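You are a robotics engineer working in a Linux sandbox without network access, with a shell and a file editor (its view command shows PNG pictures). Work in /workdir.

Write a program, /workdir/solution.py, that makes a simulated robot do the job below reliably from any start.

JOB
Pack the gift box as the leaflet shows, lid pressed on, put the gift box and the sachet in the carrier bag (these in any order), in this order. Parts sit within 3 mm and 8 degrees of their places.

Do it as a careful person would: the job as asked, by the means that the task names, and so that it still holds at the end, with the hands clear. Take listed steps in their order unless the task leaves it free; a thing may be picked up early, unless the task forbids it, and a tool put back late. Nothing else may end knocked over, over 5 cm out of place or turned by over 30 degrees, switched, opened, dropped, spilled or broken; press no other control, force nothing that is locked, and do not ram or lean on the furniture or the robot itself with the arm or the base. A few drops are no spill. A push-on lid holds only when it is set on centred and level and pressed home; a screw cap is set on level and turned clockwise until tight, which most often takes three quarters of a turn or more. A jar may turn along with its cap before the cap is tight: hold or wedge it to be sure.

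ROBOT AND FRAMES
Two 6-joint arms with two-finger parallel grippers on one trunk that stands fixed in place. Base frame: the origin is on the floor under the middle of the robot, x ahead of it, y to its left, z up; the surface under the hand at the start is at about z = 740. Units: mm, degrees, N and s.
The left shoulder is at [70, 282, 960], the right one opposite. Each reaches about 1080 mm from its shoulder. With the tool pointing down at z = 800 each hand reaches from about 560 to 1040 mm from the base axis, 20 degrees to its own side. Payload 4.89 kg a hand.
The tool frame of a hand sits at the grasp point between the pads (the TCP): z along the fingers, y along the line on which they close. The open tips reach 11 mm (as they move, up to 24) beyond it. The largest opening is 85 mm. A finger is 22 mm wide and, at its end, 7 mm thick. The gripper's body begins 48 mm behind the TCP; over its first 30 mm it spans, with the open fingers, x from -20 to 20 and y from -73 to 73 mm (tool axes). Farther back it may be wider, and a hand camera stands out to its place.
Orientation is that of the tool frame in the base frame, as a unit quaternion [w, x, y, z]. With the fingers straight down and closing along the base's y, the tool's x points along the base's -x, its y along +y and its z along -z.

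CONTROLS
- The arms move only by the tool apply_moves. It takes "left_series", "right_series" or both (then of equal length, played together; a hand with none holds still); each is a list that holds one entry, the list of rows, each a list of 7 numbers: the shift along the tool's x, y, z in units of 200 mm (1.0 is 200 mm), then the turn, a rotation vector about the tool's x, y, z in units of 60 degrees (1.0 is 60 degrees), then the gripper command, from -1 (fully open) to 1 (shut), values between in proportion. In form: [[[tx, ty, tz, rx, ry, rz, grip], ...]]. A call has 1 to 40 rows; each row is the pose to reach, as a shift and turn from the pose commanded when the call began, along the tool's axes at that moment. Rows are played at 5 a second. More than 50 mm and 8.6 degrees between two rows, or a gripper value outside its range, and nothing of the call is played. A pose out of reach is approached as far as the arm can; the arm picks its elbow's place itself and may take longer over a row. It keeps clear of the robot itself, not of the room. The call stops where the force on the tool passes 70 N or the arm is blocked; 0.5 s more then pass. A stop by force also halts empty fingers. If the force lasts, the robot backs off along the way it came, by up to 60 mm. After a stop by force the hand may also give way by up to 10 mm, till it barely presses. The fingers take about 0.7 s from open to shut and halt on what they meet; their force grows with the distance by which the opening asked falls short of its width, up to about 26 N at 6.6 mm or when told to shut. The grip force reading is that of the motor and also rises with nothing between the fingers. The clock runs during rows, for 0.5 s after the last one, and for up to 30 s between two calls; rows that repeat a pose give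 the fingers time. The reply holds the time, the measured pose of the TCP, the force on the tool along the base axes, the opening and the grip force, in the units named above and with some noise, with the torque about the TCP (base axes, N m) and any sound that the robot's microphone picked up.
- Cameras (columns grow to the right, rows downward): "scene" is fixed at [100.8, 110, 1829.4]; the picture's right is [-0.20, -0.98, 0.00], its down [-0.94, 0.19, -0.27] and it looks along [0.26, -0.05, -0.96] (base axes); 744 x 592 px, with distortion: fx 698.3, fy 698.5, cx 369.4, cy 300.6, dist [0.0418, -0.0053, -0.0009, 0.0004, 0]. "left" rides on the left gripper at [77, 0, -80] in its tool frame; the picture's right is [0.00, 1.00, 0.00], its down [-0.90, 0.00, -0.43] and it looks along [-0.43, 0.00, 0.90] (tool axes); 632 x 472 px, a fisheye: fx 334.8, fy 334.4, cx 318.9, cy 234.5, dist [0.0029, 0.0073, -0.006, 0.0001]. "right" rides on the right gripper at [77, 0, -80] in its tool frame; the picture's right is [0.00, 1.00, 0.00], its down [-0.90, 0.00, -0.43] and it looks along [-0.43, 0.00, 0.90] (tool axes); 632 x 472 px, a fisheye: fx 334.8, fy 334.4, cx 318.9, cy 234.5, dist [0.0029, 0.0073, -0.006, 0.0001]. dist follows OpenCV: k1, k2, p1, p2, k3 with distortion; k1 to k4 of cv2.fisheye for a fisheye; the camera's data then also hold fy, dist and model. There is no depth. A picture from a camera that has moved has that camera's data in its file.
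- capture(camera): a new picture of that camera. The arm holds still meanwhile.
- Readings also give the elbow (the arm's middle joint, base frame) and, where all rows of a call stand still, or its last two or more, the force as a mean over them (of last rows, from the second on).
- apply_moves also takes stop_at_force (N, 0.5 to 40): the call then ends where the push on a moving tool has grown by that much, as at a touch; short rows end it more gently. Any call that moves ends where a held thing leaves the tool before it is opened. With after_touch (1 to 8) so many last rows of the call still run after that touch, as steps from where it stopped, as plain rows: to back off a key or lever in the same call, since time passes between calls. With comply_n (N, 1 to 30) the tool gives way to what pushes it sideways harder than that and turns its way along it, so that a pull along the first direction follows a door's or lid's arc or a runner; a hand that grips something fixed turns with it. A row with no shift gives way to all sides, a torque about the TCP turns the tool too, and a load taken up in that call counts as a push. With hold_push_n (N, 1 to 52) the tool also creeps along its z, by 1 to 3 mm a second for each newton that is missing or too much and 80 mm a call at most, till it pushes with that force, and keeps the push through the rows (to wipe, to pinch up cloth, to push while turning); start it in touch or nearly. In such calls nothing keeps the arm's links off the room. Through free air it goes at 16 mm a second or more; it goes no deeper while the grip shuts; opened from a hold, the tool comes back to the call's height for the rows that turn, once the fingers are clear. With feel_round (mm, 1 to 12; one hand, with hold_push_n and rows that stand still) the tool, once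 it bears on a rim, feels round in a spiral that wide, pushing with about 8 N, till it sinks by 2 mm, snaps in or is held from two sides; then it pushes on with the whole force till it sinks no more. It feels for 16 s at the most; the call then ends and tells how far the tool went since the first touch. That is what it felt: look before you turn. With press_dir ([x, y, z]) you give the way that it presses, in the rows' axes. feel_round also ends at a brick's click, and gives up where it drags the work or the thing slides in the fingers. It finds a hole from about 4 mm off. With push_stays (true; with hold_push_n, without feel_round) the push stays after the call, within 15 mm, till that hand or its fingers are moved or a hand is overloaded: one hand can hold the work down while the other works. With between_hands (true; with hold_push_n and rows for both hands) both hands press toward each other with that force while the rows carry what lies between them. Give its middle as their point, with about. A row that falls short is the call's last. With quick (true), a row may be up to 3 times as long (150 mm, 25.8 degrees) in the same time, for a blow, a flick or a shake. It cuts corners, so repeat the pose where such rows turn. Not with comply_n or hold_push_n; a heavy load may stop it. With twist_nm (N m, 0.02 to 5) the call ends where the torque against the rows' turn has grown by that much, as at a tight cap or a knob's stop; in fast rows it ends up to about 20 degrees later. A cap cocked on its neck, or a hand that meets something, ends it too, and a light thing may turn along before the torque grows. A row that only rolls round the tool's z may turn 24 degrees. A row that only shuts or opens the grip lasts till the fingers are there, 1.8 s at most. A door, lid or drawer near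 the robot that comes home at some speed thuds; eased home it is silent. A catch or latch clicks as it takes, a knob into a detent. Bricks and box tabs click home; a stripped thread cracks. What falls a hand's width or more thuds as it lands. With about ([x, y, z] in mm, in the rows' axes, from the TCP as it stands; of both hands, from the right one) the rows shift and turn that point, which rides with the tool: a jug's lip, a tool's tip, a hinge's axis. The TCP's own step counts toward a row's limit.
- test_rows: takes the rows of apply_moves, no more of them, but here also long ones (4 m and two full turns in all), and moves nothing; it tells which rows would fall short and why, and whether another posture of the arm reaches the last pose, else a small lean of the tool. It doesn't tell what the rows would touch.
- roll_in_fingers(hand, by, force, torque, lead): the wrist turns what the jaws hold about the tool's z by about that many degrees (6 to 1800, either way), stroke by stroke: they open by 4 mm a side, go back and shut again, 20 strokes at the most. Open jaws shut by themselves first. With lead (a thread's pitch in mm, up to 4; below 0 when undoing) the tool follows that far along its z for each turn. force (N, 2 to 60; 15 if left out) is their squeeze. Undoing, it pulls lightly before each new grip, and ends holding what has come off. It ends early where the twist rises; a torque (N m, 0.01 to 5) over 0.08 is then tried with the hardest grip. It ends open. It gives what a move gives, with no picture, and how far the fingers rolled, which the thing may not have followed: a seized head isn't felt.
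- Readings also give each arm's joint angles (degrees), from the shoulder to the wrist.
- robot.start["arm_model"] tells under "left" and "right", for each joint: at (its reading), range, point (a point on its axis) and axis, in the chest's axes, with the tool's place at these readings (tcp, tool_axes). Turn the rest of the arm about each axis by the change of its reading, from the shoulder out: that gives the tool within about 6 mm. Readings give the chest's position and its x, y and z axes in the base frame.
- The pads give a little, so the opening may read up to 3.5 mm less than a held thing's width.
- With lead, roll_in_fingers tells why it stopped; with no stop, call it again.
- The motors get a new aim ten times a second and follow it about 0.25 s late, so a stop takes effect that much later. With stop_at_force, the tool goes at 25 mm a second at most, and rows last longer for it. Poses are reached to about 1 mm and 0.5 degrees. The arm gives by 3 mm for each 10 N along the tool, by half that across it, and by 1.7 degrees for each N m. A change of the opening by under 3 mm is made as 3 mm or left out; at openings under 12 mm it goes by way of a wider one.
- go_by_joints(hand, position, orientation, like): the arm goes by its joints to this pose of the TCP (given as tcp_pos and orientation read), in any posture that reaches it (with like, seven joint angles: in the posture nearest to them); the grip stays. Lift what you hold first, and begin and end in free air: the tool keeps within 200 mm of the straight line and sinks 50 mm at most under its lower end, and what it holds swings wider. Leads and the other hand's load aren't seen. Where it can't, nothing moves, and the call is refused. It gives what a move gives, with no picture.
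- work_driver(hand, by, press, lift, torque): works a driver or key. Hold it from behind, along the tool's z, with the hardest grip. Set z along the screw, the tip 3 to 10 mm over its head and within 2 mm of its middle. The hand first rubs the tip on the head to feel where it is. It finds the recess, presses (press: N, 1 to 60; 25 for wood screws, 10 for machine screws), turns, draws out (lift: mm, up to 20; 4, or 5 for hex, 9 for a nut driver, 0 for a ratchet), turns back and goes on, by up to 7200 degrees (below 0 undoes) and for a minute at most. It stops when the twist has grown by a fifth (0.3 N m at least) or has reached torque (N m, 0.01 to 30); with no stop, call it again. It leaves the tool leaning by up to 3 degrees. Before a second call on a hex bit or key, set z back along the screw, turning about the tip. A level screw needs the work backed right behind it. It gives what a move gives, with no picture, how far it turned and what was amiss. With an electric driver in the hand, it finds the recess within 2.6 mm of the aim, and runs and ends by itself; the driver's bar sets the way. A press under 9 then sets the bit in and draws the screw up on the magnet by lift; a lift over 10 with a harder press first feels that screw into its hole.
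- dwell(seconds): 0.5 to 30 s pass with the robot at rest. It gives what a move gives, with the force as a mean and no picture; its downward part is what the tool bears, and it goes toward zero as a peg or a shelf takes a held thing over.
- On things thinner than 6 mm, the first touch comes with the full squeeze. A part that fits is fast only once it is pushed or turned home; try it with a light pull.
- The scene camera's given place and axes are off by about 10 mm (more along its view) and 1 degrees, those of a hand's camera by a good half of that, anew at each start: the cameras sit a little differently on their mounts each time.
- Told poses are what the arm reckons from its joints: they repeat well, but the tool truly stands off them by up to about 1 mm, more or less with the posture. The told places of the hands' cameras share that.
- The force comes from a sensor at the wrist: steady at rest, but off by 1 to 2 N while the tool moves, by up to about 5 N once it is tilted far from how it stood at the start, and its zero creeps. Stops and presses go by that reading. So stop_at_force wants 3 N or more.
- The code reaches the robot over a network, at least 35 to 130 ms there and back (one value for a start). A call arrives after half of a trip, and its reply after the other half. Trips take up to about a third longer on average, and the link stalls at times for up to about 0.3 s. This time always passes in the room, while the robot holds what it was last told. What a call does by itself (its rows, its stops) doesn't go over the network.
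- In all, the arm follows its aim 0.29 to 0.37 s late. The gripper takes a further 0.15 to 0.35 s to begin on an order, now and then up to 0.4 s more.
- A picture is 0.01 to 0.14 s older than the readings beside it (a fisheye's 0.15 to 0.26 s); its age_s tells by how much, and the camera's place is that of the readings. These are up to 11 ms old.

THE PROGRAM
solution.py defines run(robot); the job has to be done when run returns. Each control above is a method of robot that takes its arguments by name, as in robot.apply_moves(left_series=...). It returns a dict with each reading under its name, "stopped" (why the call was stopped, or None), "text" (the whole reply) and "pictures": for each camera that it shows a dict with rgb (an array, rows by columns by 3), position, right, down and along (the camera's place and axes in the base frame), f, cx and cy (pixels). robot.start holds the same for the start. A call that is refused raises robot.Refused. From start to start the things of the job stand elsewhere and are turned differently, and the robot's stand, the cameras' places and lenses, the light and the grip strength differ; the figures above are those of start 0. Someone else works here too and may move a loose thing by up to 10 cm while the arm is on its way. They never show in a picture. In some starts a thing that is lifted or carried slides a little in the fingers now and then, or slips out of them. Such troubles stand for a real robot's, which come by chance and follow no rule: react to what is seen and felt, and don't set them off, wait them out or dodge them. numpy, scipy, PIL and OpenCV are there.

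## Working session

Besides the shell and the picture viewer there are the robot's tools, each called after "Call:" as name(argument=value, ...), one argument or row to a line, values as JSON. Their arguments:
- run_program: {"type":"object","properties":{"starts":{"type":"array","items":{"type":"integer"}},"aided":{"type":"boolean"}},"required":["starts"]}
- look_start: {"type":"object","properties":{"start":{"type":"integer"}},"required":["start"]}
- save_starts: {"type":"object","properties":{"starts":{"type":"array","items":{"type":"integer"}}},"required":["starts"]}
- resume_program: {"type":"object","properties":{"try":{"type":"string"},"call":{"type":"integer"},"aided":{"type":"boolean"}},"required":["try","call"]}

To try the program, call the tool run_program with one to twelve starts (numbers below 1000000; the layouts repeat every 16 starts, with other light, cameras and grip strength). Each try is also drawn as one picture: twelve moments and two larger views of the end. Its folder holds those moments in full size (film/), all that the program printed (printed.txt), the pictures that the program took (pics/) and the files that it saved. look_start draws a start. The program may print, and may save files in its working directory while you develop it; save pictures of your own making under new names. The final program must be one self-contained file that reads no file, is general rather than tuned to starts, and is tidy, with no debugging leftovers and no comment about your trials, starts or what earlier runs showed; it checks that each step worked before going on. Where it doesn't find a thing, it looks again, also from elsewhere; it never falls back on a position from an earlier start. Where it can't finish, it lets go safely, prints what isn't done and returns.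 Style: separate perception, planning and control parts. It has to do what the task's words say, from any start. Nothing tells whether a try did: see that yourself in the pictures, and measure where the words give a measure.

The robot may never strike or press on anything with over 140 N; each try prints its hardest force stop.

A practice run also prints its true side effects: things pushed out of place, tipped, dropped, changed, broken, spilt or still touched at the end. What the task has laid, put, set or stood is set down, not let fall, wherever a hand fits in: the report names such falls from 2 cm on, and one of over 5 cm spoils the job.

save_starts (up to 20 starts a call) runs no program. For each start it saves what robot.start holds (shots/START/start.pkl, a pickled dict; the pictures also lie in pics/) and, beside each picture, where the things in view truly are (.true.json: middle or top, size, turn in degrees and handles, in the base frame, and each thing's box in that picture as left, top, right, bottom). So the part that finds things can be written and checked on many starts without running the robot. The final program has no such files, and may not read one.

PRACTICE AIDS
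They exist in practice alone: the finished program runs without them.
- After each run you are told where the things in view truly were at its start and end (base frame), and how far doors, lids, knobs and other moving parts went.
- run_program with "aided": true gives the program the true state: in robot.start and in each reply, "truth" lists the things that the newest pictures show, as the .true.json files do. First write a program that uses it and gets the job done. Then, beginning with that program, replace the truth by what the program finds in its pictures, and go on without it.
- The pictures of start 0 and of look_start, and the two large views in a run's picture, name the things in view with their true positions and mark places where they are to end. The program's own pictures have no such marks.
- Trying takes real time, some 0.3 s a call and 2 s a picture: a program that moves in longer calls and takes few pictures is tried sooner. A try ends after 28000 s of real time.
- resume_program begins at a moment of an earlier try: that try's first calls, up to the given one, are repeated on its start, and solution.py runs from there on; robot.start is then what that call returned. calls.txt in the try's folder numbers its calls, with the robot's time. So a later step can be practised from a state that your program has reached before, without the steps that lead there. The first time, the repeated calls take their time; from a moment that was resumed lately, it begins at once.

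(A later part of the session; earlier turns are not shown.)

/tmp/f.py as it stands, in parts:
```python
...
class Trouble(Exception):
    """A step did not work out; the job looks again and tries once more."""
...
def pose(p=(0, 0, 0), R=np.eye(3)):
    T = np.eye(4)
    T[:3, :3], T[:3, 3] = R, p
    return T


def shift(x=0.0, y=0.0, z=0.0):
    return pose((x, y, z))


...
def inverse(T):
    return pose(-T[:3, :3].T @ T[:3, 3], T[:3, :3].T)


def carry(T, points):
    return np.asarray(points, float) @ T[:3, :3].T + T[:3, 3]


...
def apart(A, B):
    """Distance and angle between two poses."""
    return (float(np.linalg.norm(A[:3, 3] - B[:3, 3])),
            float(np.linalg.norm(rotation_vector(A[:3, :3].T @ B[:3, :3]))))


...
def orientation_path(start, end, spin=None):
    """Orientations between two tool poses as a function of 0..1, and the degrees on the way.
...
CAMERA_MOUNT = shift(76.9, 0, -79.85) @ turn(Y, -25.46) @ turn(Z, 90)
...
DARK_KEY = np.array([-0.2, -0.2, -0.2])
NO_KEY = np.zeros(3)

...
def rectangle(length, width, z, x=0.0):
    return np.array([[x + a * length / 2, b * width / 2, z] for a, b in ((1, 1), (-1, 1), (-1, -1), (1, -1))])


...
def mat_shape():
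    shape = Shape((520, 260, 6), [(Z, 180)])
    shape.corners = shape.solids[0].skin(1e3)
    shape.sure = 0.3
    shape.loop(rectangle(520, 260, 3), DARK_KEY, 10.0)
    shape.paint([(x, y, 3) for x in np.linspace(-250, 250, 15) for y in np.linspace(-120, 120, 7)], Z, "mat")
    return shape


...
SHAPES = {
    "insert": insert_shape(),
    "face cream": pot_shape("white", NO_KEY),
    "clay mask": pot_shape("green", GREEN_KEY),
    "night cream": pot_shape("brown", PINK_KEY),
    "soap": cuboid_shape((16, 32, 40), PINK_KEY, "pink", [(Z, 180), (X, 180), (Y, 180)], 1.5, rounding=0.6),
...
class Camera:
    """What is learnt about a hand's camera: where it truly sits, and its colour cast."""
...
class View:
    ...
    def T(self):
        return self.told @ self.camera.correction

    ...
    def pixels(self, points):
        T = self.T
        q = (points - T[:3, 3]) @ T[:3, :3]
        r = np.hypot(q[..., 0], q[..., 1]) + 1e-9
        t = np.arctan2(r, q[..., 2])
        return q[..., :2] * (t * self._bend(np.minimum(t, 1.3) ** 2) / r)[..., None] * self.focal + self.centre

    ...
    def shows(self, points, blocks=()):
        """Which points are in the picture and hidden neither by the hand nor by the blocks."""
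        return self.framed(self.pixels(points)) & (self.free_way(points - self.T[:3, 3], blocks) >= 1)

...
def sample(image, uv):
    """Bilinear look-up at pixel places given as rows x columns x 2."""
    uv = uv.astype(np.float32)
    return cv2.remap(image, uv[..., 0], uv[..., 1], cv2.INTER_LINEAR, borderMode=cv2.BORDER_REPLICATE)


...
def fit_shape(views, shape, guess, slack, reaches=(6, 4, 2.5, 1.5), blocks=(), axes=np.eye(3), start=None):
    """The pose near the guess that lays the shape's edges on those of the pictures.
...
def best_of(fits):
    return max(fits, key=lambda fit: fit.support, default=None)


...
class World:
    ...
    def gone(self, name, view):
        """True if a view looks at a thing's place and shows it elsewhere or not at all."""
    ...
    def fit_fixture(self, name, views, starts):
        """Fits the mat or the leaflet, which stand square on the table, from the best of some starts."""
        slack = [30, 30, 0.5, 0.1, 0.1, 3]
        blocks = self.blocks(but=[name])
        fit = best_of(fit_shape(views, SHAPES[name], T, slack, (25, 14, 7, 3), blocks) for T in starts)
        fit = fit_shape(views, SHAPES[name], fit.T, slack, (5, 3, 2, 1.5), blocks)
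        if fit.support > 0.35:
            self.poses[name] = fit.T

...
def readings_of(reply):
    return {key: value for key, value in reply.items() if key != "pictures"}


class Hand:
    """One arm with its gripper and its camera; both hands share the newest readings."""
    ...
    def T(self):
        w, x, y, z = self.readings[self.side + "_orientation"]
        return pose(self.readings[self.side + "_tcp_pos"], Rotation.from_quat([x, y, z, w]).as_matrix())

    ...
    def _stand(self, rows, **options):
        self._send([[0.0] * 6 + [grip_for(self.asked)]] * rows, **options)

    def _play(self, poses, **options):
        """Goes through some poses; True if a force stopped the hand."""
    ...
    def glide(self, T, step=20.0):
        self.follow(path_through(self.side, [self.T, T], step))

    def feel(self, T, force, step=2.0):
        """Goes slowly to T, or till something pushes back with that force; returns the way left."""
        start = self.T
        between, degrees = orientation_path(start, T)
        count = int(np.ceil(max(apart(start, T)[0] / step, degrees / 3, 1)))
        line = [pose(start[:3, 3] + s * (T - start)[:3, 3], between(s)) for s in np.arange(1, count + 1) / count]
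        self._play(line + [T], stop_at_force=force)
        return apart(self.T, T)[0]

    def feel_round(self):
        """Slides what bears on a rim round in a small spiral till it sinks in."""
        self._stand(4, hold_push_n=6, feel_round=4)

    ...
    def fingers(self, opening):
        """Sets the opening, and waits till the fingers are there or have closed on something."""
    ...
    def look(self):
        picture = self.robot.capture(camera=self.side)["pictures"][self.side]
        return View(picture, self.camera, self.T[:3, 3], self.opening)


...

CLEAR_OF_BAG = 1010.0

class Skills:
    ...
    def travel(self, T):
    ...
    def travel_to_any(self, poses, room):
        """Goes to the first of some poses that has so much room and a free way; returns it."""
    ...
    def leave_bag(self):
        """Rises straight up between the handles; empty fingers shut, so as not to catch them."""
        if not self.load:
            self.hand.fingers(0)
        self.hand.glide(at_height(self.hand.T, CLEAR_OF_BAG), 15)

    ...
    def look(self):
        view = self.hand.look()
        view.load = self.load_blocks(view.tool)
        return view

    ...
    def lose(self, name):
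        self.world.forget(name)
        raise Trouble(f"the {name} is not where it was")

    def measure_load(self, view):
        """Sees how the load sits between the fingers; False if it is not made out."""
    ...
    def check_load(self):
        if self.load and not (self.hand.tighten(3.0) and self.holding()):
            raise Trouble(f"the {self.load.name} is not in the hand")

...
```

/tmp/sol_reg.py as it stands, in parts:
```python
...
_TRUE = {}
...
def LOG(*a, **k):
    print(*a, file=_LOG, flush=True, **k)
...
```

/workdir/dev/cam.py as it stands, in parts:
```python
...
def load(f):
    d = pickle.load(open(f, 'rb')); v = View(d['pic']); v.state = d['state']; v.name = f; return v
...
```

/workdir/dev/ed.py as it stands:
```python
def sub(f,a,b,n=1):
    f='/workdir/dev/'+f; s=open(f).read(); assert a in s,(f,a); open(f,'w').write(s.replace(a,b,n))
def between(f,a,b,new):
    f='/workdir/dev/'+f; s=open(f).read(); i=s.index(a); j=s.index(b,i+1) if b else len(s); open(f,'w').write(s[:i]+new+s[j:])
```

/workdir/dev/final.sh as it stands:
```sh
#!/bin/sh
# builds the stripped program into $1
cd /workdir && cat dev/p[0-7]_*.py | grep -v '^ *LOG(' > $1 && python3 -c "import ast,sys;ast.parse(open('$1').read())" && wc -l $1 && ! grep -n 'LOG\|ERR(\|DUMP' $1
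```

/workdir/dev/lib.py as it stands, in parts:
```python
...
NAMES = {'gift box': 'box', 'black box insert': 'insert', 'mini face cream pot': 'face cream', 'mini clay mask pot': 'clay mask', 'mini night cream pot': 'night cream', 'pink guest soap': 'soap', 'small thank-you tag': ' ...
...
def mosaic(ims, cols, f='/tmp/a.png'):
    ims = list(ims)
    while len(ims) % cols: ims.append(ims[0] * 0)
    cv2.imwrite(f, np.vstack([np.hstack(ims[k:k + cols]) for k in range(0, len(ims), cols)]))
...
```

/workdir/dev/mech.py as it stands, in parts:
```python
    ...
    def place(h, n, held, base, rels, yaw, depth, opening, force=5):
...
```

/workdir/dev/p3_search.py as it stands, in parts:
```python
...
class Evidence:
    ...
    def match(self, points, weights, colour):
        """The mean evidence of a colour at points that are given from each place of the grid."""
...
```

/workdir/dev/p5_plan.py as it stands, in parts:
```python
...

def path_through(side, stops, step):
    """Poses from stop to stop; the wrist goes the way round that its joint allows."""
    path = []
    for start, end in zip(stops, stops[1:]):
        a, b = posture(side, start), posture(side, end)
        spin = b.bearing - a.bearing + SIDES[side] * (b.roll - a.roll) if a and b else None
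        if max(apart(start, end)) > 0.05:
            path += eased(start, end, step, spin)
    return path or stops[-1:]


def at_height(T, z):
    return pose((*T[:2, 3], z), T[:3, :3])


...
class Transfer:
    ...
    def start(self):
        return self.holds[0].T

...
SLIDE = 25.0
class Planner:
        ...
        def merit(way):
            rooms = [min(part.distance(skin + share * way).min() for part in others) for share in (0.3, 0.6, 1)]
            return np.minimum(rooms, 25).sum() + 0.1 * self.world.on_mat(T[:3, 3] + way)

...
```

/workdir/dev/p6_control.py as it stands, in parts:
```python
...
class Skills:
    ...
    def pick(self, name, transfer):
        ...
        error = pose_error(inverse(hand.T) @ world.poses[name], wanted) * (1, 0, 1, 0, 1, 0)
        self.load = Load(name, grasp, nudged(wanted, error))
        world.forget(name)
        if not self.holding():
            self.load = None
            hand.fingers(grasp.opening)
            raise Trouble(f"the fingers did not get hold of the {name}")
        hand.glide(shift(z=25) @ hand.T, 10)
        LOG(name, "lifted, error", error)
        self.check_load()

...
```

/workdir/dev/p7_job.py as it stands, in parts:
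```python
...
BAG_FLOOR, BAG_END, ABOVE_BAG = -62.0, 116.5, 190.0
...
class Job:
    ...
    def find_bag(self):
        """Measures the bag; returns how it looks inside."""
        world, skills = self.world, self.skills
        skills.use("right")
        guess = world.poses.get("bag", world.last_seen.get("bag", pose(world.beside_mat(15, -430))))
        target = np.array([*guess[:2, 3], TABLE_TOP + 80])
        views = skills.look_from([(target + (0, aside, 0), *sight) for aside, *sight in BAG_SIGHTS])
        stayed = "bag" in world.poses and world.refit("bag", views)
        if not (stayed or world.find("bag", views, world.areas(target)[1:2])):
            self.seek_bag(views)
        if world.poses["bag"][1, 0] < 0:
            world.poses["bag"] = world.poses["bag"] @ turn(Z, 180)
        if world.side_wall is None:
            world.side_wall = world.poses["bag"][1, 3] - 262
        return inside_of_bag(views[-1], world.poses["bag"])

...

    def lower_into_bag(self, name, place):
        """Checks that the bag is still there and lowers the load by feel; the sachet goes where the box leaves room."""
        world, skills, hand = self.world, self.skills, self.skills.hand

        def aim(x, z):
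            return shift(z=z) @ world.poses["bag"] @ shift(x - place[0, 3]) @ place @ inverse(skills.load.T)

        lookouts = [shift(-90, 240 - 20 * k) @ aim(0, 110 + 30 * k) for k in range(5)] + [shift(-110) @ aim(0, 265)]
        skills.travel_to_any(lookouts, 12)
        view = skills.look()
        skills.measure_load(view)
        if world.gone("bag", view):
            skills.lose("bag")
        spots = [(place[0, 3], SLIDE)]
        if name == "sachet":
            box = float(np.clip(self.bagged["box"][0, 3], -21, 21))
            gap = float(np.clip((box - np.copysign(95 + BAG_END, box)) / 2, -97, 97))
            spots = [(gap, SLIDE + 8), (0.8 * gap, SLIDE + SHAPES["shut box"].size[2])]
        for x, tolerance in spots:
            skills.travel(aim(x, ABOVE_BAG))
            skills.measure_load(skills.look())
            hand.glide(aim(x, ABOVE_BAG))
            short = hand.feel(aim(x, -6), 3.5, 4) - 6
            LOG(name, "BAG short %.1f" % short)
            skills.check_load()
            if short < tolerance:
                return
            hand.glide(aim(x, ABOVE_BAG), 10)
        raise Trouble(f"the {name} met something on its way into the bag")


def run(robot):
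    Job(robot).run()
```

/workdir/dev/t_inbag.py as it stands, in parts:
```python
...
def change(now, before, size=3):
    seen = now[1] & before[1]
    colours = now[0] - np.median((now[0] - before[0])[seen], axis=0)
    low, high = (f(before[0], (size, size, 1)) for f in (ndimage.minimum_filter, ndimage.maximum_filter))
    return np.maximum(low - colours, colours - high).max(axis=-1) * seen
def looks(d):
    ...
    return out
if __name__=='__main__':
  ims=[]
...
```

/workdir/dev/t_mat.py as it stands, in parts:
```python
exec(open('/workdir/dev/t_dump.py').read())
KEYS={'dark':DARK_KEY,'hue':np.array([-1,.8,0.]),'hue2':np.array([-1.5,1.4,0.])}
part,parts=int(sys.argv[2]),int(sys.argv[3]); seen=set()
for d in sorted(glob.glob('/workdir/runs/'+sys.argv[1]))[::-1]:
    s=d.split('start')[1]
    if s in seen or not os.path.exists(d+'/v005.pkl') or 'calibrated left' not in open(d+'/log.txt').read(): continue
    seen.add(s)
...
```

```bash
cd /workdir; grep -n "in hand" dev/p6_control.py; cat > dev/t_inhand.py <<'EOF'
exec(open('/workdir/dev/t_dump.py').read())
import re
tot=collections.Counter()
for d in sorted(glob.glob('/workdir/runs/'+sys.argv[1])):
    if not os.path.exists(d+'/log.txt'): continue
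    L=open(d+'/log.txt').read().split('\n'); cap=None; ref=None; est=None; tcp=None
    cams={'left':Camera(),'right':Camera()}
    for l in L:
        if ' capture ' in l: cap=int(l.split()[0][1:])
        if ' lifted, error' in l: ref=None; est=np.zeros(6); first=True
        m=re.match(r'(.*) in hand \[(.*)\] s (\S+) (\d+)',l)
        if m and est is not None:
            name=m.group(1); ch=np.array(m.group(2).split(),float); s=float(m.group(3))
            dd=pickle.load(open(f'{d}/v{cap:03d}.pkl','rb'))
            if not dd['truth']: continue
            tr={NAMES.get(t['name']):t for t in dd['truth']}; t=tr.get('lid' if name=='box' and 'lid' in tr and np.linalg.norm(np.subtract(tr['lid']['centre'],dd['tcp']))<50 else name)
            if not t: continue
            p=dd['pic']; R=np.column_stack([p['right'],p['down'],p['along']])@CAMERA_MOUNT[:3,:3].T
            q=(np.array(t['centre'])-dd['tcp'])@R; tot[name]+=1
            dq=q-ref if ref is not None else None
            if s>0.4 and (np.abs(ch[:3]).max()>2.2 or np.abs(ch[3:]).max()>3) or (dq is not None and np.abs(dq).max()>2.5):
                print(d[-12:],cap,name,'fit',ch.round(1),'s',s,'truth moved',None if dq is None else dq.round(0),'at',q.round(0),'tilt',t.get('tilt'))
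            ref=q
print(tot)
EOF
python3 dev/t_inhand.py '03[3467]*' | grep -v start315 | cut -c1-170
```

```text
278:        LOG(load.name, "in hand", pose_error(inverse(view.tool) @ fit.T, load.T), "s %.2f" % fit.support, fit.count)
033_start166 149 face cream fit [ 1.1  0.   2.1 -0.1 -0.3  0. ] s 0.85 truth moved [1. 1. 4.] at [ 2. -0. 34.] tilt 0
033_start170 216 clay mask fit [-2.4  0.1  2.5  0.  -4.1 -0. ] s 0.73 truth moved None at [-2.  1. 21.] tilt 0
034_start174 223 soap fit [-1.3 -0.3  5.7  0.   0.5  0.2] s 0.84 truth moved None at [-0. -1. 33.] tilt 0
034_start183 283 lid fit [-0.4 -0.2  6.5 -0.3  1.9 -0.2] s 0.85 truth moved None at [-10.   0.  28.] tilt 2
037_start313 129 face cream fit [ 0.4  0.1  2.9 -0.2 -0.4  0. ] s 0.87 truth moved None at [-0. -0. 35.] tilt 0
037_start313 207 soap fit [-0.9 -0.2 -0.2 -0.1 -3.3 -0. ] s 0.93 truth moved None at [ 0. -0. 28.] tilt 92
037_start313 291 soap fit [ 0.6  0.1 -0.8 -0.1 -3.1  0.2] s 0.77 truth moved None at [ 1. -0. 28.] tilt 0
037_start313 314 soap fit [ 1.3 -0.   1.1 -0.2 -1.   0.2] s 0.86 truth moved [0. 0. 3.] at [-0. -0. 33.] tilt 1
037_start314 101 insert fit [-0.3 -0.1  3.  -0.3 -0.5 -0.2] s 0.73 truth moved None at [-0.  3. 26.] tilt 0
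037_start314 176 clay mask fit [-5.3 -0.2  3.6  0.2 -2.8 -0.2] s 0.77 truth moved None at [ 1.  0. 18.] tilt 0
037_start317 331 box fit [ 6.2 -0.5 -5.2 -0.6 -1.9 -0.6] s 0.58 truth moved [0. 1. 0.] at [-0. -1. 19.] tilt 1
037_start323 254 lid fit [-0.1 -0.8  3.5 -0.7  1.5  0.1] s 0.78 truth moved None at [-9. -1. 25.] tilt 2
Counter({'lid': 201, 'insert': 112, 'night cream': 108, 'clay mask': 105, 'soap': 103, 'face cream': 102, 'box': 92})
```

```bash
cd /workdir; cat dev/xbuild.sh; cat dev/x_wiggle.py | head -50; sed -n '/def leave_bag/,/def back_off/p' dev/p6_control.py
```

```text
#!/bin/sh
cd /workdir && cat dev/p[0-7]_*.py dev/x_$1.py dev/dbg.py > solution.py && python -c "import ast;ast.parse(open('solution.py').read())"

def spiral(radius, turns, n):
    t = np.sqrt(np.arange(1, n + 1) / n)
    return [(radius * s * np.cos(2 * np.pi * turns * s), radius * s * np.sin(2 * np.pi * turns * s)) for s in t]

def run(robot):
    readings = {k: v for k, v in robot.start.items() if k != 'pictures'}
    hand = Hand(robot, 'right', readings); hand.grip = 1.0
    robot.capture(camera='right')
    T0 = shift(0, 2, 0) @ hand.T
    b0 = np.array(_TRUE['box']['centre'])
    for mode, (dx, dy) in [('w', (0, 0)), ('w', (2, 0)), ('w', (0, 2)), ('w', (-2, 0)), ('w', (0, -2)), ('w', (1.5, 1.5)), ('w', (-1.8, 1.8)), ('f', (2, 0)), ('f', (0, 2)), ('f', (-1.8, -1.8))]:
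        b = np.array(_TRUE['box']['centre']) - b0
        A = shift(b[0] + dx, b[1] + dy, 0) @ T0
        hand.glide(shift(z=2) @ A); hand.glide(A)
        short = hand.feel(shift(z=-21) @ A, 4.5) - 4
        LOG('>>>', mode, dx, dy, 'short %.1f' % short, _TRUE['insert']['centre'], _TRUE['insert'].get('tilt'), _TRUE['box']['centre'], _TRUE['box']['yaw'])
        if short > 3:
            hand._send([[0.] * 6 + [1.]] * 6, hold_push_n=3)
            if mode == 'w':
                hand._send([[x / 200, y / 200, 0, 0, 0, 0, 1.] for x, y in spiral(3, 2.5, 40)], hold_push_n=3)
            else:
                hand._send([[0.] * 6 + [1.]] * 4, hold_push_n=6, feel_round=4)
            LOG('>>>   after', 'short %.1f' % (hand.T[2, 3] - A[2, 3] + 17), _TRUE['insert']['centre'], _TRUE['insert'].get('tilt'), _TRUE['box']['centre'], _TRUE['box']['yaw'])
        hand.glide(at_height(hand.T, A[2, 3] + 2), 5)
        LOG('>>>   lifted', _TRUE['insert']['centre'], _TRUE['insert'].get('tilt'), _TRUE['box']['centre'])
    def leave_bag(self):
        """Rises straight up between the handles; empty fingers shut, so as not to catch them."""
        if not self.load:
            self.hand.fingers(0)
        self.hand.glide(at_height(self.hand.T, CLEAR_OF_BAG), 15)

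    def back_off(self):
```

```bash
cd /workdir; cat > dev/x_hook.py <<'EOF'

def run(robot):
    readings = readings_of(robot.start) | {"snapped": False}
    hand = Hand(robot, 'right', readings); hand.asked = 0
    T0 = hand.T
    def weigh(tag):
        hand._stand(4)
        LOG('>>>', tag, 'z %.0f' % hand.T[2, 3], readings['right_ft_force'], readings['right_ft_torque'], _TRUE.get('bag', {}).get('centre'))
    robot.capture(camera='scene'); weigh('start')
    for z in (860, 880, 895, 910, 925, 940):
        hand.glide(at_height(T0, z), 10); weigh('rise')
    robot.capture(camera='scene'); robot.capture(camera='right')
    hand.glide(at_height(T0, 885), 10); weigh('down')
    for dy in (20, -20):
        hand.glide(shift(dy) @ at_height(T0, 885), 8); weigh('side')
        hand.glide(shift(dy) @ at_height(T0, 915), 8); weigh('side up')
        robot.capture(camera='scene'); robot.capture(camera='right')
    hand.glide(at_height(T0, 950), 8); weigh('up')
    robot.capture(camera='scene'); robot.capture(camera='right')
EOF
sh dev/xbuild.sh hook
```

```text
(no output)
```

Call:
resume_program(
  try="037_start317",
  call=337,
  aided=true,
)

```text
start 317: the program ran to its end; ended at 648 s after 34 calls; force stops 0; side effects: gs bag is still touched; picture: runs/038_start317/film.png
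truly, at the start (base frame, mm): gift box middle [491.0, -32.0, 755.0], turned -90.0 degrees; black box insert middle [411.0, -32.0, 758.0], turned -90.0 degrees; mini face cream pot middle [270.0, 132.0, 763.0], turned -169.0 degrees; mini clay mask pot middle [417.0, 225.0, 766.0], turned 1.0 degrees; mini night cream pot middle [298.0, 308.0, 766.0], turned -118.0 degrees; pink guest soap middle [458.0, 337.0, 760.0], turned 57.0 degrees; small thank-you tag middle [406.0, 113.0, 766.0], turned -90.0 degrees; gold box lid middle [309.0, -85.0, 767.0], turned -85.0 degrees; carrier bag middle [431.0, -372.0, 802.0]; sachet middle [545.0, 255.0, 794.0], turned -88.0 degrees; lip balm leaflet middle [639.0, 25.0, 1480.0], turned -90.0 degrees
truly, at the end (base frame, mm): gift box middle [413.0, -395.0, 770.0], turned -93.0 degrees; black box insert middle [418.0, -395.0, 775.0], turned -93.0 degrees; mini face cream pot middle [427.0, -329.0, 780.0], turned -111.0 degrees; mini clay mask pot middle [425.0, -371.0, 781.0], turned 5.0 degrees; mini night cream pot middle [423.0, -413.0, 781.0], turned -145.0 degrees; pink guest soap middle [421.0, -449.0, 782.0], turned 87.0 degrees; small thank-you tag middle [419.0, -471.0, 782.0], turned 176.0 degrees; gold box lid middle [425.0, -396.0, 786.0], turned -93.0 degrees; carrier bag middle [442.0, -396.0, 819.0]; sachet middle [545.0, 255.0, 794.0], turned -88.0 degrees; red tape gun middle [440.0, 677.0, 769.0], turned 10.0 degrees; gift box leaflet middle [672.0, -94.0, 873.0], turned -91.0 degrees; white carton right bottom flap middle [339.0, 908.0, 744.0], turned to -0.0 degrees (shut 90.0, open 0.0); white carton back bottom flap middle [335.0, 944.0, 751.0], turned to 0.0 degrees (shut 90.0, open 0.0); white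 carton right wall middle [421.0, 908.0, 744.0], turned to 2.0 degrees (shut 90.0, open 0.0); white carton back wall middle [421.0, 944.0, 751.0], turned to 178.0 degrees (shut 90.0, open 0.0)
truly, parts that move: white carton right bottom flap turns from 90 (shut) to 0 (open) degrees: -0 at the start, -0 to -0 on the way, -0 at the end; white carton back bottom flap turns from 90 (shut) to 0 (open) degrees: 0 at the start, 0 to 0 on the way, 0 at the end; white carton right wall turns from 90 (shut) to 0 (open) degrees: 2 at the start, 2 to 2 on the way, 2 at the end; white carton back wall turns from 90 (shut) to 0 (open) degrees: 178 at the start, 178 to 178 on the way, 178 at the end
```

```bash
cd /workdir; grep ">>>" runs/038_start317/log.txt; python3 - <<'EOF'
import glob,pickle,cv2,numpy as np
ims=[]
for f in sorted(glob.glob('/workdir/runs/038_start317/v*.pkl')):
    d=pickle.load(open(f,'rb')); im=cv2.imdecode(d['pic']['png'],1)[...,::-1]
    if d['side']=='scene': im=cv2.resize(im[100:336,428:744],(632,472),interpolation=cv2.INTER_CUBIC)
    ims.append(cv2.resize(im,(474,354)))
while len(ims)%3: ims.append(ims[0]*0)
cv2.imwrite('/tmp/a.png',np.vstack([np.hstack(ims[k:k+3]) for k in range(0,len(ims),3)]))
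EOF
```

```text
>>> start z 821 [0.1, -0.1, -0.2] [0.01, 0.02, 0.02] [447.0, -385.0, 798.0]
>>> rise z 860 [0.4, -0.4, -0.2] [0.04, 0.05, 0.01] [447.0, -385.0, 798.0]
>>> rise z 880 [0.2, -0.3, -0.2] [0.03, 0.03, 0.01] [446.0, -385.0, 800.0]
>>> rise z 895 [0.3, 0.1, -2.6] [-0.01, -0.01, 0.01] [448.0, -387.0, 805.0]
>>> rise z 911 [0.3, -0.3, -3.0] [0.03, 0.02, 0.02] [436.0, -395.0, 815.0]
>>> rise z 925 [0.2, 0.4, -3.0] [-0.04, -0.03, 0.02] [441.0, -391.0, 829.0]
>>> rise z 940 [-0.1, 0.1, -2.7] [-0.02, -0.05, 0.02] [436.0, -394.0, 844.0]
>>> down z 886 [0.6, 0.3, 0.6] [-0.06, 0.08, 0.02] [428.0, -387.0, 805.0]
>>> side z 884 [0.6, -0.3, 0.0] [0.04, 0.1, 0.01] [430.0, -387.0, 805.0]
>>> side up z 915 [0.5, 0.2, -2.7] [-0.05, 0.07, 0.03] [442.0, -400.0, 820.0]
>>> side z 885 [0.0, -0.4, 0.5] [0.06, -0.01, 0.03] [438.0, -387.0, 805.0]
>>> side up z 915 [0.2, 0.2, -1.6] [-0.03, -0.06, 0.0] [434.0, -391.0, 810.0]
>>> up z 950 [0.2, 0.1, -1.7] [-0.01, -0.04, 0.01] [442.0, -396.0, 819.0]
```

View /tmp/a.png

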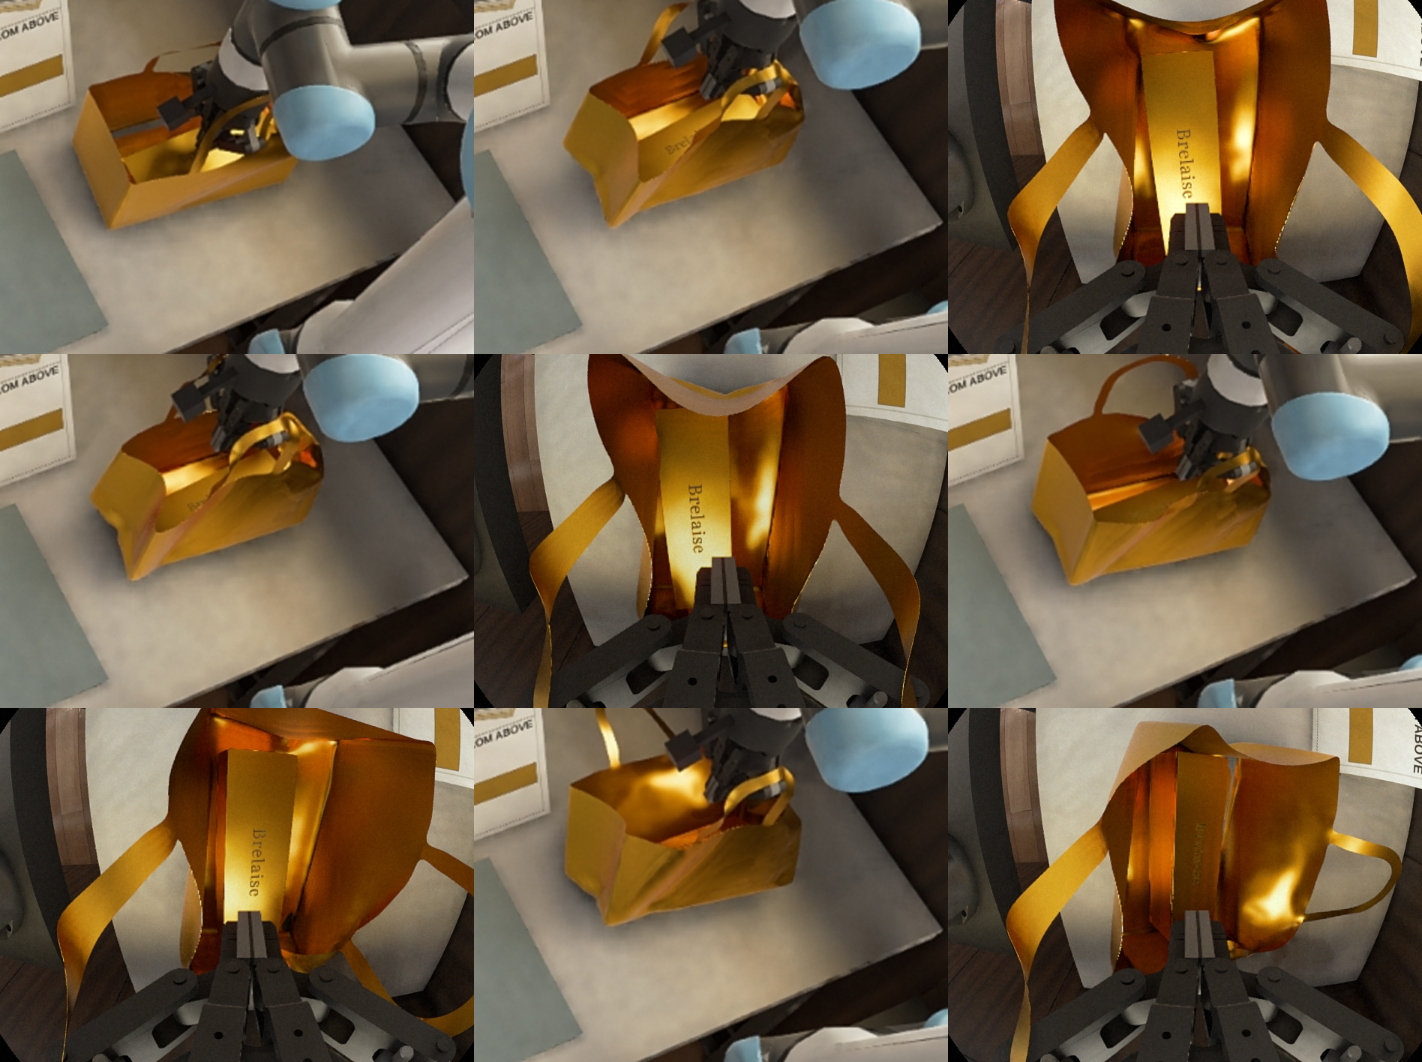

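```bash
cd /workdir; cat > dev/x_hook.py <<'EOF'

def run(robot):
    readings = readings_of(robot.start) | {"snapped": False}
    hand = Hand(robot, 'right', readings); hand.asked = 0
    T0 = hand.T
    def weigh(tag):
        hand._stand(4)
        LOG('>>>', tag, 'z %.0f' % hand.T[2, 3], readings['right_ft_force'], readings['right_ft_torque'], _TRUE.get('bag', {}).get('centre'))
    weigh('start')
    hand.glide(at_height(T0, 930), 15); weigh('rise')
    low = at_height(T0, 870)
    for dy in (35, -35, 35):
        hand.glide(low, 10); hand.glide(shift(dy) @ low, 8); weigh('side')
        robot.capture(camera='scene')
        hand.glide(shift(dy) @ at_height(T0, 930), 8); weigh('side up')
        robot.capture(camera='scene'); robot.capture(camera='right')
    hand.glide(shift(dy) @ at_height(T0, 1010), 8); weigh('up')
EOF
sh dev/xbuild.sh hook
```

```text
(no output)
```

Call:
resume_program(
  try="037_start317",
  call=337,
  aided=true,
)

```text
start 317: the program ran to its end; ended at 652 s after 29 calls; force stops 0; side effects: none; picture: runs/039_start317/film.png
truly, at the start (base frame, mm): gift box middle [491.0, -32.0, 755.0], turned -90.0 degrees; black box insert middle [411.0, -32.0, 758.0], turned -90.0 degrees; mini face cream pot middle [270.0, 132.0, 763.0], turned -169.0 degrees; mini clay mask pot middle [417.0, 225.0, 766.0], turned 1.0 degrees; mini night cream pot middle [298.0, 308.0, 766.0], turned -118.0 degrees; pink guest soap middle [458.0, 337.0, 760.0], turned 57.0 degrees; small thank-you tag middle [406.0, 113.0, 766.0], turned -90.0 degrees; gold box lid middle [309.0, -85.0, 767.0], turned -85.0 degrees; carrier bag middle [431.0, -372.0, 802.0]; sachet middle [545.0, 255.0, 794.0], turned -88.0 degrees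; lip balm leaflet middle [639.0, 25.0, 1480.0], turned -90.0 degrees
truly, at the end (base frame, mm): gift box middle [386.0, -401.0, 749.0], turned -91.0 degrees; gold box lid middle [386.0, -401.0, 770.0], turned -91.0 degrees; carrier bag middle [393.0, -397.0, 805.0]; sachet middle [545.0, 255.0, 794.0], turned -88.0 degrees; red tape gun middle [440.0, 677.0, 769.0], turned 10.0 degrees; gift box leaflet middle [672.0, -94.0, 873.0], turned -91.0 degrees; white carton back bottom flap middle [335.0, 944.0, 751.0], turned to 0.0 degrees (shut 90.0, open 0.0); white carton back wall middle [421.0, 944.0, 751.0], turned to 178.0 degrees (shut 90.0, open 0.0)
truly, parts that move: white carton back bottom flap turns from 90 (shut) to 0 (open) degrees: 0 at the start, 0 to 0 on the way, 0 at the end; white carton back wall turns from 90 (shut) to 0 (open) degrees: 178 at the start, 178 to 178 on the way, 178 at the end
```

```bash
cd /workdir; grep ">>>" runs/039_start317/log.txt; cat > dev/t_shots.py <<'EOF'
import glob,pickle,cv2,numpy as np,sys
ims=[]
for f in sorted(glob.glob('/workdir/runs/'+sys.argv[1]+'/v*.pkl')):
    d=pickle.load(open(f,'rb')); im=cv2.imdecode(d['pic']['png'],1)[...,::-1]
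    if d['side']=='scene': im=cv2.resize(im[100:336,428:744],(632,472),interpolation=cv2.INTER_CUBIC)
    ims.append(cv2.resize(im,(400,300)))
while len(ims)%3: ims.append(ims[0]*0)
cv2.imwrite('/tmp/a.png',np.vstack([np.hstack(ims[k:k+3]) for k in range(0,len(ims),3)]))
EOF
python3 dev/t_shots.py 039_start317
```

```text
>>> start z 821 [0.2, 0.0, -0.2] [0.0, 0.03, 0.01] [447.0, -385.0, 798.0]
>>> rise z 930 [0.4, -0.3, -3.0] [0.02, 0.03, 0.0] [428.0, -395.0, 835.0]
>>> side z 870 [0.5, -0.6, -0.1] [0.06, 0.06, 0.02] [432.0, -390.0, 805.0]
>>> side up z 930 [-0.2, 0.0, -3.1] [-0.02, -0.07, 0.01] [465.0, -394.0, 834.0]
>>> side z 870 [1.0, 0.1, -0.1] [-0.02, 0.13, 0.03] [449.0, -393.0, 805.0]
>>> side up z 929 [0.6, 0.0, -1.9] [-0.02, -0.01, 0.01] [415.0, -397.0, 815.0]
>>> side z 869 [-0.1, -0.2, 0.6] [0.04, 0.0, 0.01] [399.0, -398.0, 804.0]
>>> side up z 930 [0.5, 0.2, 0.5] [-0.02, 0.08, 0.01] [395.0, -398.0, 805.0]
>>> up z 1010 [0.5, 0.0, -0.1] [0.0, 0.08, 0.01] [393.0, -397.0, 805.0]
```

View /tmp/a.png

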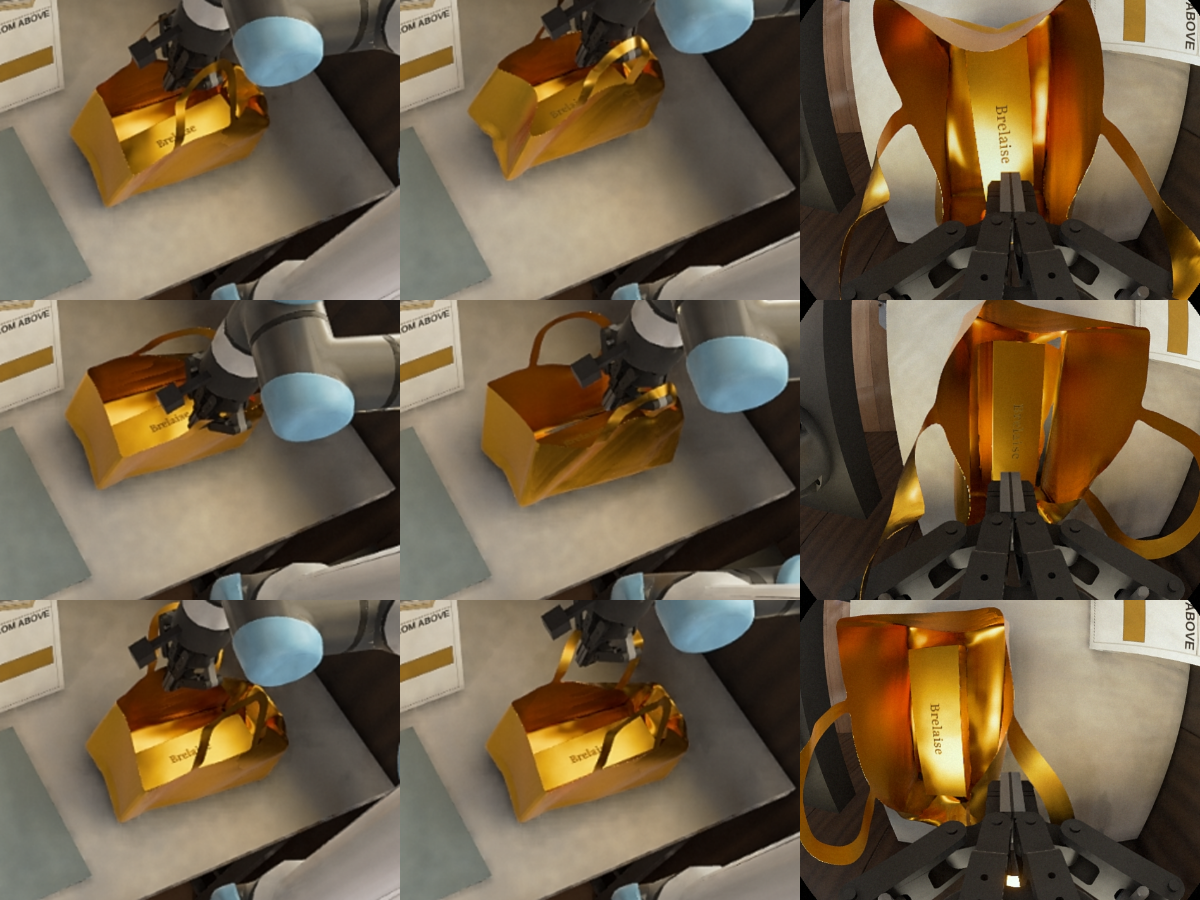

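```bash
cd /workdir; python3 - <<'EOF'
exec(open('/workdir/dev/ed.py').read())
sub('p1_models.py','''NO_KEY = np.zeros(3)''','''MAT_KEY = np.array([-1.0, 0.8, 0.0])
NO_KEY = np.zeros(3)''')
sub('p1_models.py','rectangle(520, 260, 3), DARK_KEY','rectangle(520, 260, 3), MAT_KEY')
sub('p4_world.py','''        slack = [30, 30, 0.5, 0.1, 0.1, 3]
        blocks = self.blocks(but=[name])
        fit = best_of(fit_shape(views, SHAPES[name], T, slack, (25, 14, 7, 3), blocks) for T in starts)
        fit = fit_shape(views, SHAPES[name], fit.T, slack, (5, 3, 2, 1.5), blocks)
''','''        shape, slack, blocks = SHAPES[name], [30, 30, 0.5, 0.1, 0.1, 3], self.blocks(but=[name])
        fits = [fit_shape(views, shape, T, slack, (25, 14, 7, 3), blocks) for T in starts]
        fit = max(fits, key=lambda fit: merit(fit, views, shape, blocks))
        fit = fit_shape(views, shape, fit.T, slack, (5, 3, 2, 1.5), blocks)
''')
sub('p5_plan.py','''def path_through(''','''def evenly(start, end, step):
    """Poses on a straight line at a steady pace of some mm a row."""
    between, degrees = orientation_path(start, end)
    count = int(np.ceil(max(apart(start, end)[0] / step, degrees / 3, 1)))
    return [pose(start[:3, 3] + s * (end - start)[:3, 3], between(s)) for s in np.arange(1, count + 1) / count]


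def path_through(''')
between('p6_control.py','    def feel(self','    def feel_round','''    def feel(self, T, force, step=2.0, via=()):
        """Goes slowly to T, or till something pushes back with that force; returns the way left."""
        stops = [self.T, *via, T]
        line = [row for start, end in zip(stops, stops[1:]) for row in evenly(start, end, step)]
        self._play(line + [T], stop_at_force=force)
        return apart(self.T, T)[0]

    def burden(self):
        """The weight that the hand bears at rest."""
        self._stand(4)
        return -float(self.readings[self.side + "_ft_force"][2])

''')
between('p6_control.py','    def leave_bag(self','    def back_off','''    def leave_bag(self):
        """Rises between the handles; empty fingers shut, so as not to catch them."""
        hand = self.hand
        if not self.load:
            hand.fingers(0)
            if hand.T[2, 3] < HANDLES_TAUT:
                self.shed_handles()
        hand.glide(at_height(hand.T, CLEAR_OF_BAG), 15)

    def shed_handles(self):
        """Rises a little; while the bag is felt to hang on the hand, sets it down and sways to one side."""
        hand = self.hand
        slack, free = at_height(hand.T, HANDLES_SLACK), hand.burden()
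        for sway in (-35, 35, -35, 35):
            hand.glide(at_height(hand.T, HANDLES_TAUT), 15)
            if hand.burden() < free + 1.2:
                return
            LOG("HOOKED")
            hand.glide(at_height(hand.T, HANDLES_SLACK), 10)
            hand.glide(slack @ shift(y=sway), 8)

''')
sub('p6_control.py','CLEAR_OF_BAG = 1010.0','''# Heights of the TCP over the bag: where caught handles would hang slack, where they would lift the bag, and above them.
HANDLES_SLACK, HANDLES_TAUT, CLEAR_OF_BAG = 870.0, 930.0, 1010.0''')
sub('p7_job.py','''        stayed = "bag" in world.poses''','''        if not views:
            raise Trouble("there is no room to look at the bag")
        stayed = "bag" in world.poses''')
between('p7_job.py','    def lower_into_bag','def run(robot)','''    def lower_into_bag(self, name, place):
        """Checks that the bag is still there and lowers the load by feel; the sachet goes where the box leaves room.

        The soft rim would fold in unfelt, so the load enters far from the bag's end and nears it only inside.
        """
        world, skills, hand = self.world, self.skills, self.skills.hand

        def aim(x, z):
            return shift(z=z) @ world.poses["bag"] @ shift(x - place[0, 3]) @ place @ inverse(skills.load.T)

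        lookouts = [shift(-90, 220 - 20 * k) @ aim(0, 110 + 30 * k) for k in range(5)] + [shift(-110) @ aim(0, 265)]
        skills.travel_to_any(lookouts, 12)
        view = skills.look()
        skills.measure_load(view)
        if world.gone("bag", view):
            skills.lose("bag")
        entry, inside, spots = 0.0, SLIDE + 5, [(place[0, 3], SLIDE)]
        if name == "sachet":
            box, box_height = float(np.clip(self.bagged["box"][0, 3], -21, 21)), SHAPES["shut box"].size[2]
            gap = float(np.clip((box - np.copysign(95 + BAG_END, box)) / 2, -97, 97))
            entry, inside, spots = 0.8 * gap, inside + box_height, [(gap, SLIDE + 8), (0.8 * gap, SLIDE + box_height)]
        skills.travel(aim(entry, ABOVE_BAG))
        for x, tolerance in spots:
            short = hand.feel(aim(x, -6), 3.5, 4, via=[aim(entry, inside), aim(x, inside)]) - 6
            LOG(name, "BAG short %.1f" % short)
            skills.check_load()
            if short < tolerance:
                return
            hand.glide(at_height(hand.T, aim(x, ABOVE_BAG)[2, 3]), 10)
        raise Trouble(f"the {name} met something on its way into the bag")


''')
sub('p7_job.py','220 - 20 * k','240 - 20 * k')
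EOF
grep -n "merit\b\|merit(" dev/p*.py | head -20; sh dev/final.sh /tmp/f.py; awk 'length>120' /tmp/f.py; python3 -m pyflakes /tmp/f.py 2>&1 | head; sed -n '/def fit_fixture/,/def lay_mat/p' dev/p4_world.py
```

```text
dev/p3_search.py:138:def merit(fit, views, shape, blocks=()):
dev/p3_search.py:155:        return sorted(filter(possible, fits), key=lambda fit: -merit(fit, views, shape, blocks))
dev/p3_search.py:185:    return max([fit] + [other for other in fits if other.beats(fit)], key=lambda fit: merit(fit, [view], shape))
dev/p4_world.py:195:        fit = max(fits, key=lambda fit: merit(fit, views, shape, blocks))
dev/p5_plan.py:362:        merit = np.minimum(room, 70) - 0.1 * np.linalg.norm(grid[:, :2] - (450, 0), axis=1)
dev/p5_plan.py:363:        merit[np.minimum(room, world.on_mat(skins).min(axis=1)) < 10] = -np.inf
dev/p5_plan.py:365:        while len(places) < 3 and np.isfinite(merit.max()):
dev/p5_plan.py:366:            places.append(shift(*grid[merit.argmax()]) @ T)
dev/p5_plan.py:367:            merit[np.linalg.norm(grid - grid[merit.argmax()], axis=1) < 70] = -np.inf
dev/p5_plan.py:433:        def merit(way):
dev/p5_plan.py:438:        ways = sorted((50 * turn(Z, longest + bearing)[:3, 0] for bearing in range(0, 360, step)), key=merit)[::-1]
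2433 /tmp/f.py
python3.13: No module named pyflakes
    def fit_fixture(self, name, views, starts):
        """Fits the mat or the leaflet, which stand square on the table, from the best of some starts."""
        shape, slack, blocks = SHAPES[name], [30, 30, 0.5, 0.1, 0.1, 3], self.blocks(but=[name])
        fits = [fit_shape(views, shape, T, slack, (25, 14, 7, 3), blocks) for T in starts]
        fit = max(fits, key=lambda fit: merit(fit, views, shape, blocks))
        fit = fit_shape(views, shape, fit.T, slack, (5, 3, 2, 1.5), blocks)
        LOG(name, "fixture %.2f" % fit.support, fit.T[:3, 3], heading(fit.T[:3, 0]), ERR(name, fit.T))
        if fit.support > 0.35:
            self.poses[name] = fit.T

    def lay_mat(self, T):
```

```bash
cd /workdir; python3 - <<'EOF'
exec(open('/workdir/dev/ed.py').read())
s=open('/workdir/dev/p5_plan.py').read()
import re
s=re.sub(r'\bmerit\b','worth',s); open('/workdir/dev/p5_plan.py','w').write(s)
EOF
cat > /tmp/t.py <<'EOF'
import sys; sys.argv=['x']
src=open('/workdir/dev/t_inbag.py').read().split("if __name__")[0]
exec(src)
def inside2(view,T): return (view,T)
def grab(view,T,z,xr):
    level = carry(T, np.stack(np.meshgrid(np.arange(-xr, xr+1, 4.0), np.arange(-52, 53, 4.0), z), -1)[:, :, 0])
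    colours = np.log(cv2.GaussianBlur(sample(view.raw, view.pixels(level)), (0, 0), 1.0) + 10)
    return colours, ndimage.minimum_filter(view.shows(level), 5)
P=collections.defaultdict(list); ims=[]
for d in sorted(glob.glob('/workdir/runs/03[23467]_*')):
    if not os.path.exists(d+'/log.txt') or '037_start317' in d: continue
    out=looks(d)
    for a,b in zip(out,out[1:]):
        if apart(a[2].T,b[2].T)[0]>4: continue
        ia,ib=a[0].split(':')[1],b[0].split(':')[1]
        P['null' if ia==ib else 'box' if ib=='b' else 'sachet'].append((a[1],b[1]))
        if ib=='bs' and ia=='b': ims+=[cv2.resize(x[2].rgb[40:340,200:460,::-1],(208,240)) for x in (a,b)]
mosaic(ims,8)
for z,xr in ((-25,108),(-25,116),(0,108),(0,112),(20,112),(-45,116)):
  for thr in (0.2,0.3,0.45):
    txt=[]
    for k in ('null','sachet','box'):
        S=[]
        for a,b in P[k]:
            A,B=grab(*a,z,xr),grab(*b,z,xr); S.append((change(B,A)>thr).sum()/(A[1]&B[1]).sum())
        S=np.sort(S); txt.append('%s(%d) %s'%(k,len(S),(S[-3:] if k=='null' else S[:3]).round(3).tolist()))
    print(z,xr,thr,*txt)
EOF
python3 /tmp/t.py
```

```text
-25 108 0.2 null(26) [0.028, 0.029, 0.046] sachet(10) [0.058, 0.075, 0.075] box(50) [0.238, 0.256, 0.263]
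-25 108 0.3 null(26) [0.011, 0.016, 0.016] sachet(10) [0.045, 0.06, 0.062] box(50) [0.198, 0.204, 0.217]
-25 108 0.45 null(26) [0.001, 0.001, 0.001] sachet(10) [0.031, 0.042, 0.043] box(50) [0.164, 0.168, 0.181]
-25 116 0.2 null(26) [0.028, 0.03, 0.048] sachet(10) [0.055, 0.071, 0.072] box(50) [0.225, 0.233, 0.245]
-25 116 0.3 null(26) [0.012, 0.016, 0.016] sachet(10) [0.043, 0.057, 0.059] box(50) [0.188, 0.196, 0.21]
-25 116 0.45 null(26) [0.001, 0.001, 0.001] sachet(10) [0.029, 0.04, 0.041] box(50) [0.159, 0.16, 0.179]
0 108 0.2 null(26) [0.027, 0.032, 0.049] sachet(10) [0.055, 0.067, 0.07] box(50) [0.234, 0.238, 0.24]
0 108 0.3 null(26) [0.01, 0.012, 0.017] sachet(10) [0.044, 0.053, 0.055] box(50) [0.202, 0.205, 0.214]
0 108 0.45 null(26) [0.0, 0.0, 0.0] sachet(10) [0.027, 0.032, 0.035] box(50) [0.155, 0.167, 0.168]
0 112 0.2 null(26) [0.027, 0.032, 0.043] sachet(10) [0.046, 0.06, 0.061] box(50) [0.222, 0.231, 0.234]
0 112 0.3 null(26) [0.01, 0.012, 0.017] sachet(10) [0.039, 0.051, 0.051] box(50) [0.184, 0.189, 0.196]
0 112 0.45 null(26) [0.0, 0.0, 0.0] sachet(10) [0.026, 0.031, 0.032] box(50) [0.146, 0.152, 0.162]
20 112 0.2 null(26) [0.022, 0.027, 0.041] sachet(10) [0.052, 0.067, 0.069] box(50) [0.211, 0.218, 0.239]
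20 112 0.3 null(26) [0.009, 0.01, 0.011] sachet(10) [0.04, 0.048, 0.052] box(50) [0.181, 0.183, 0.191]
20 112 0.45 null(26) [0.0, 0.0, 0.0] sachet(10) [0.018, 0.029, 0.034] box(50) [0.142, 0.145, 0.147]
-45 116 0.2 null(26) [0.033, 0.039, 0.055] sachet(10) [0.06, 0.08, 0.087] box(50) [0.242, 0.251, 0.263]
-45 116 0.3 null(26) [0.018, 0.019, 0.021] sachet(10) [0.051, 0.063, 0.064] box(50) [0.208, 0.215, 0.231]
-45 116 0.45 null(26) [0.001, 0.001, 0.002] sachet(10) [0.036, 0.042, 0.045] box(50) [0.173, 0.176, 0.187]
```

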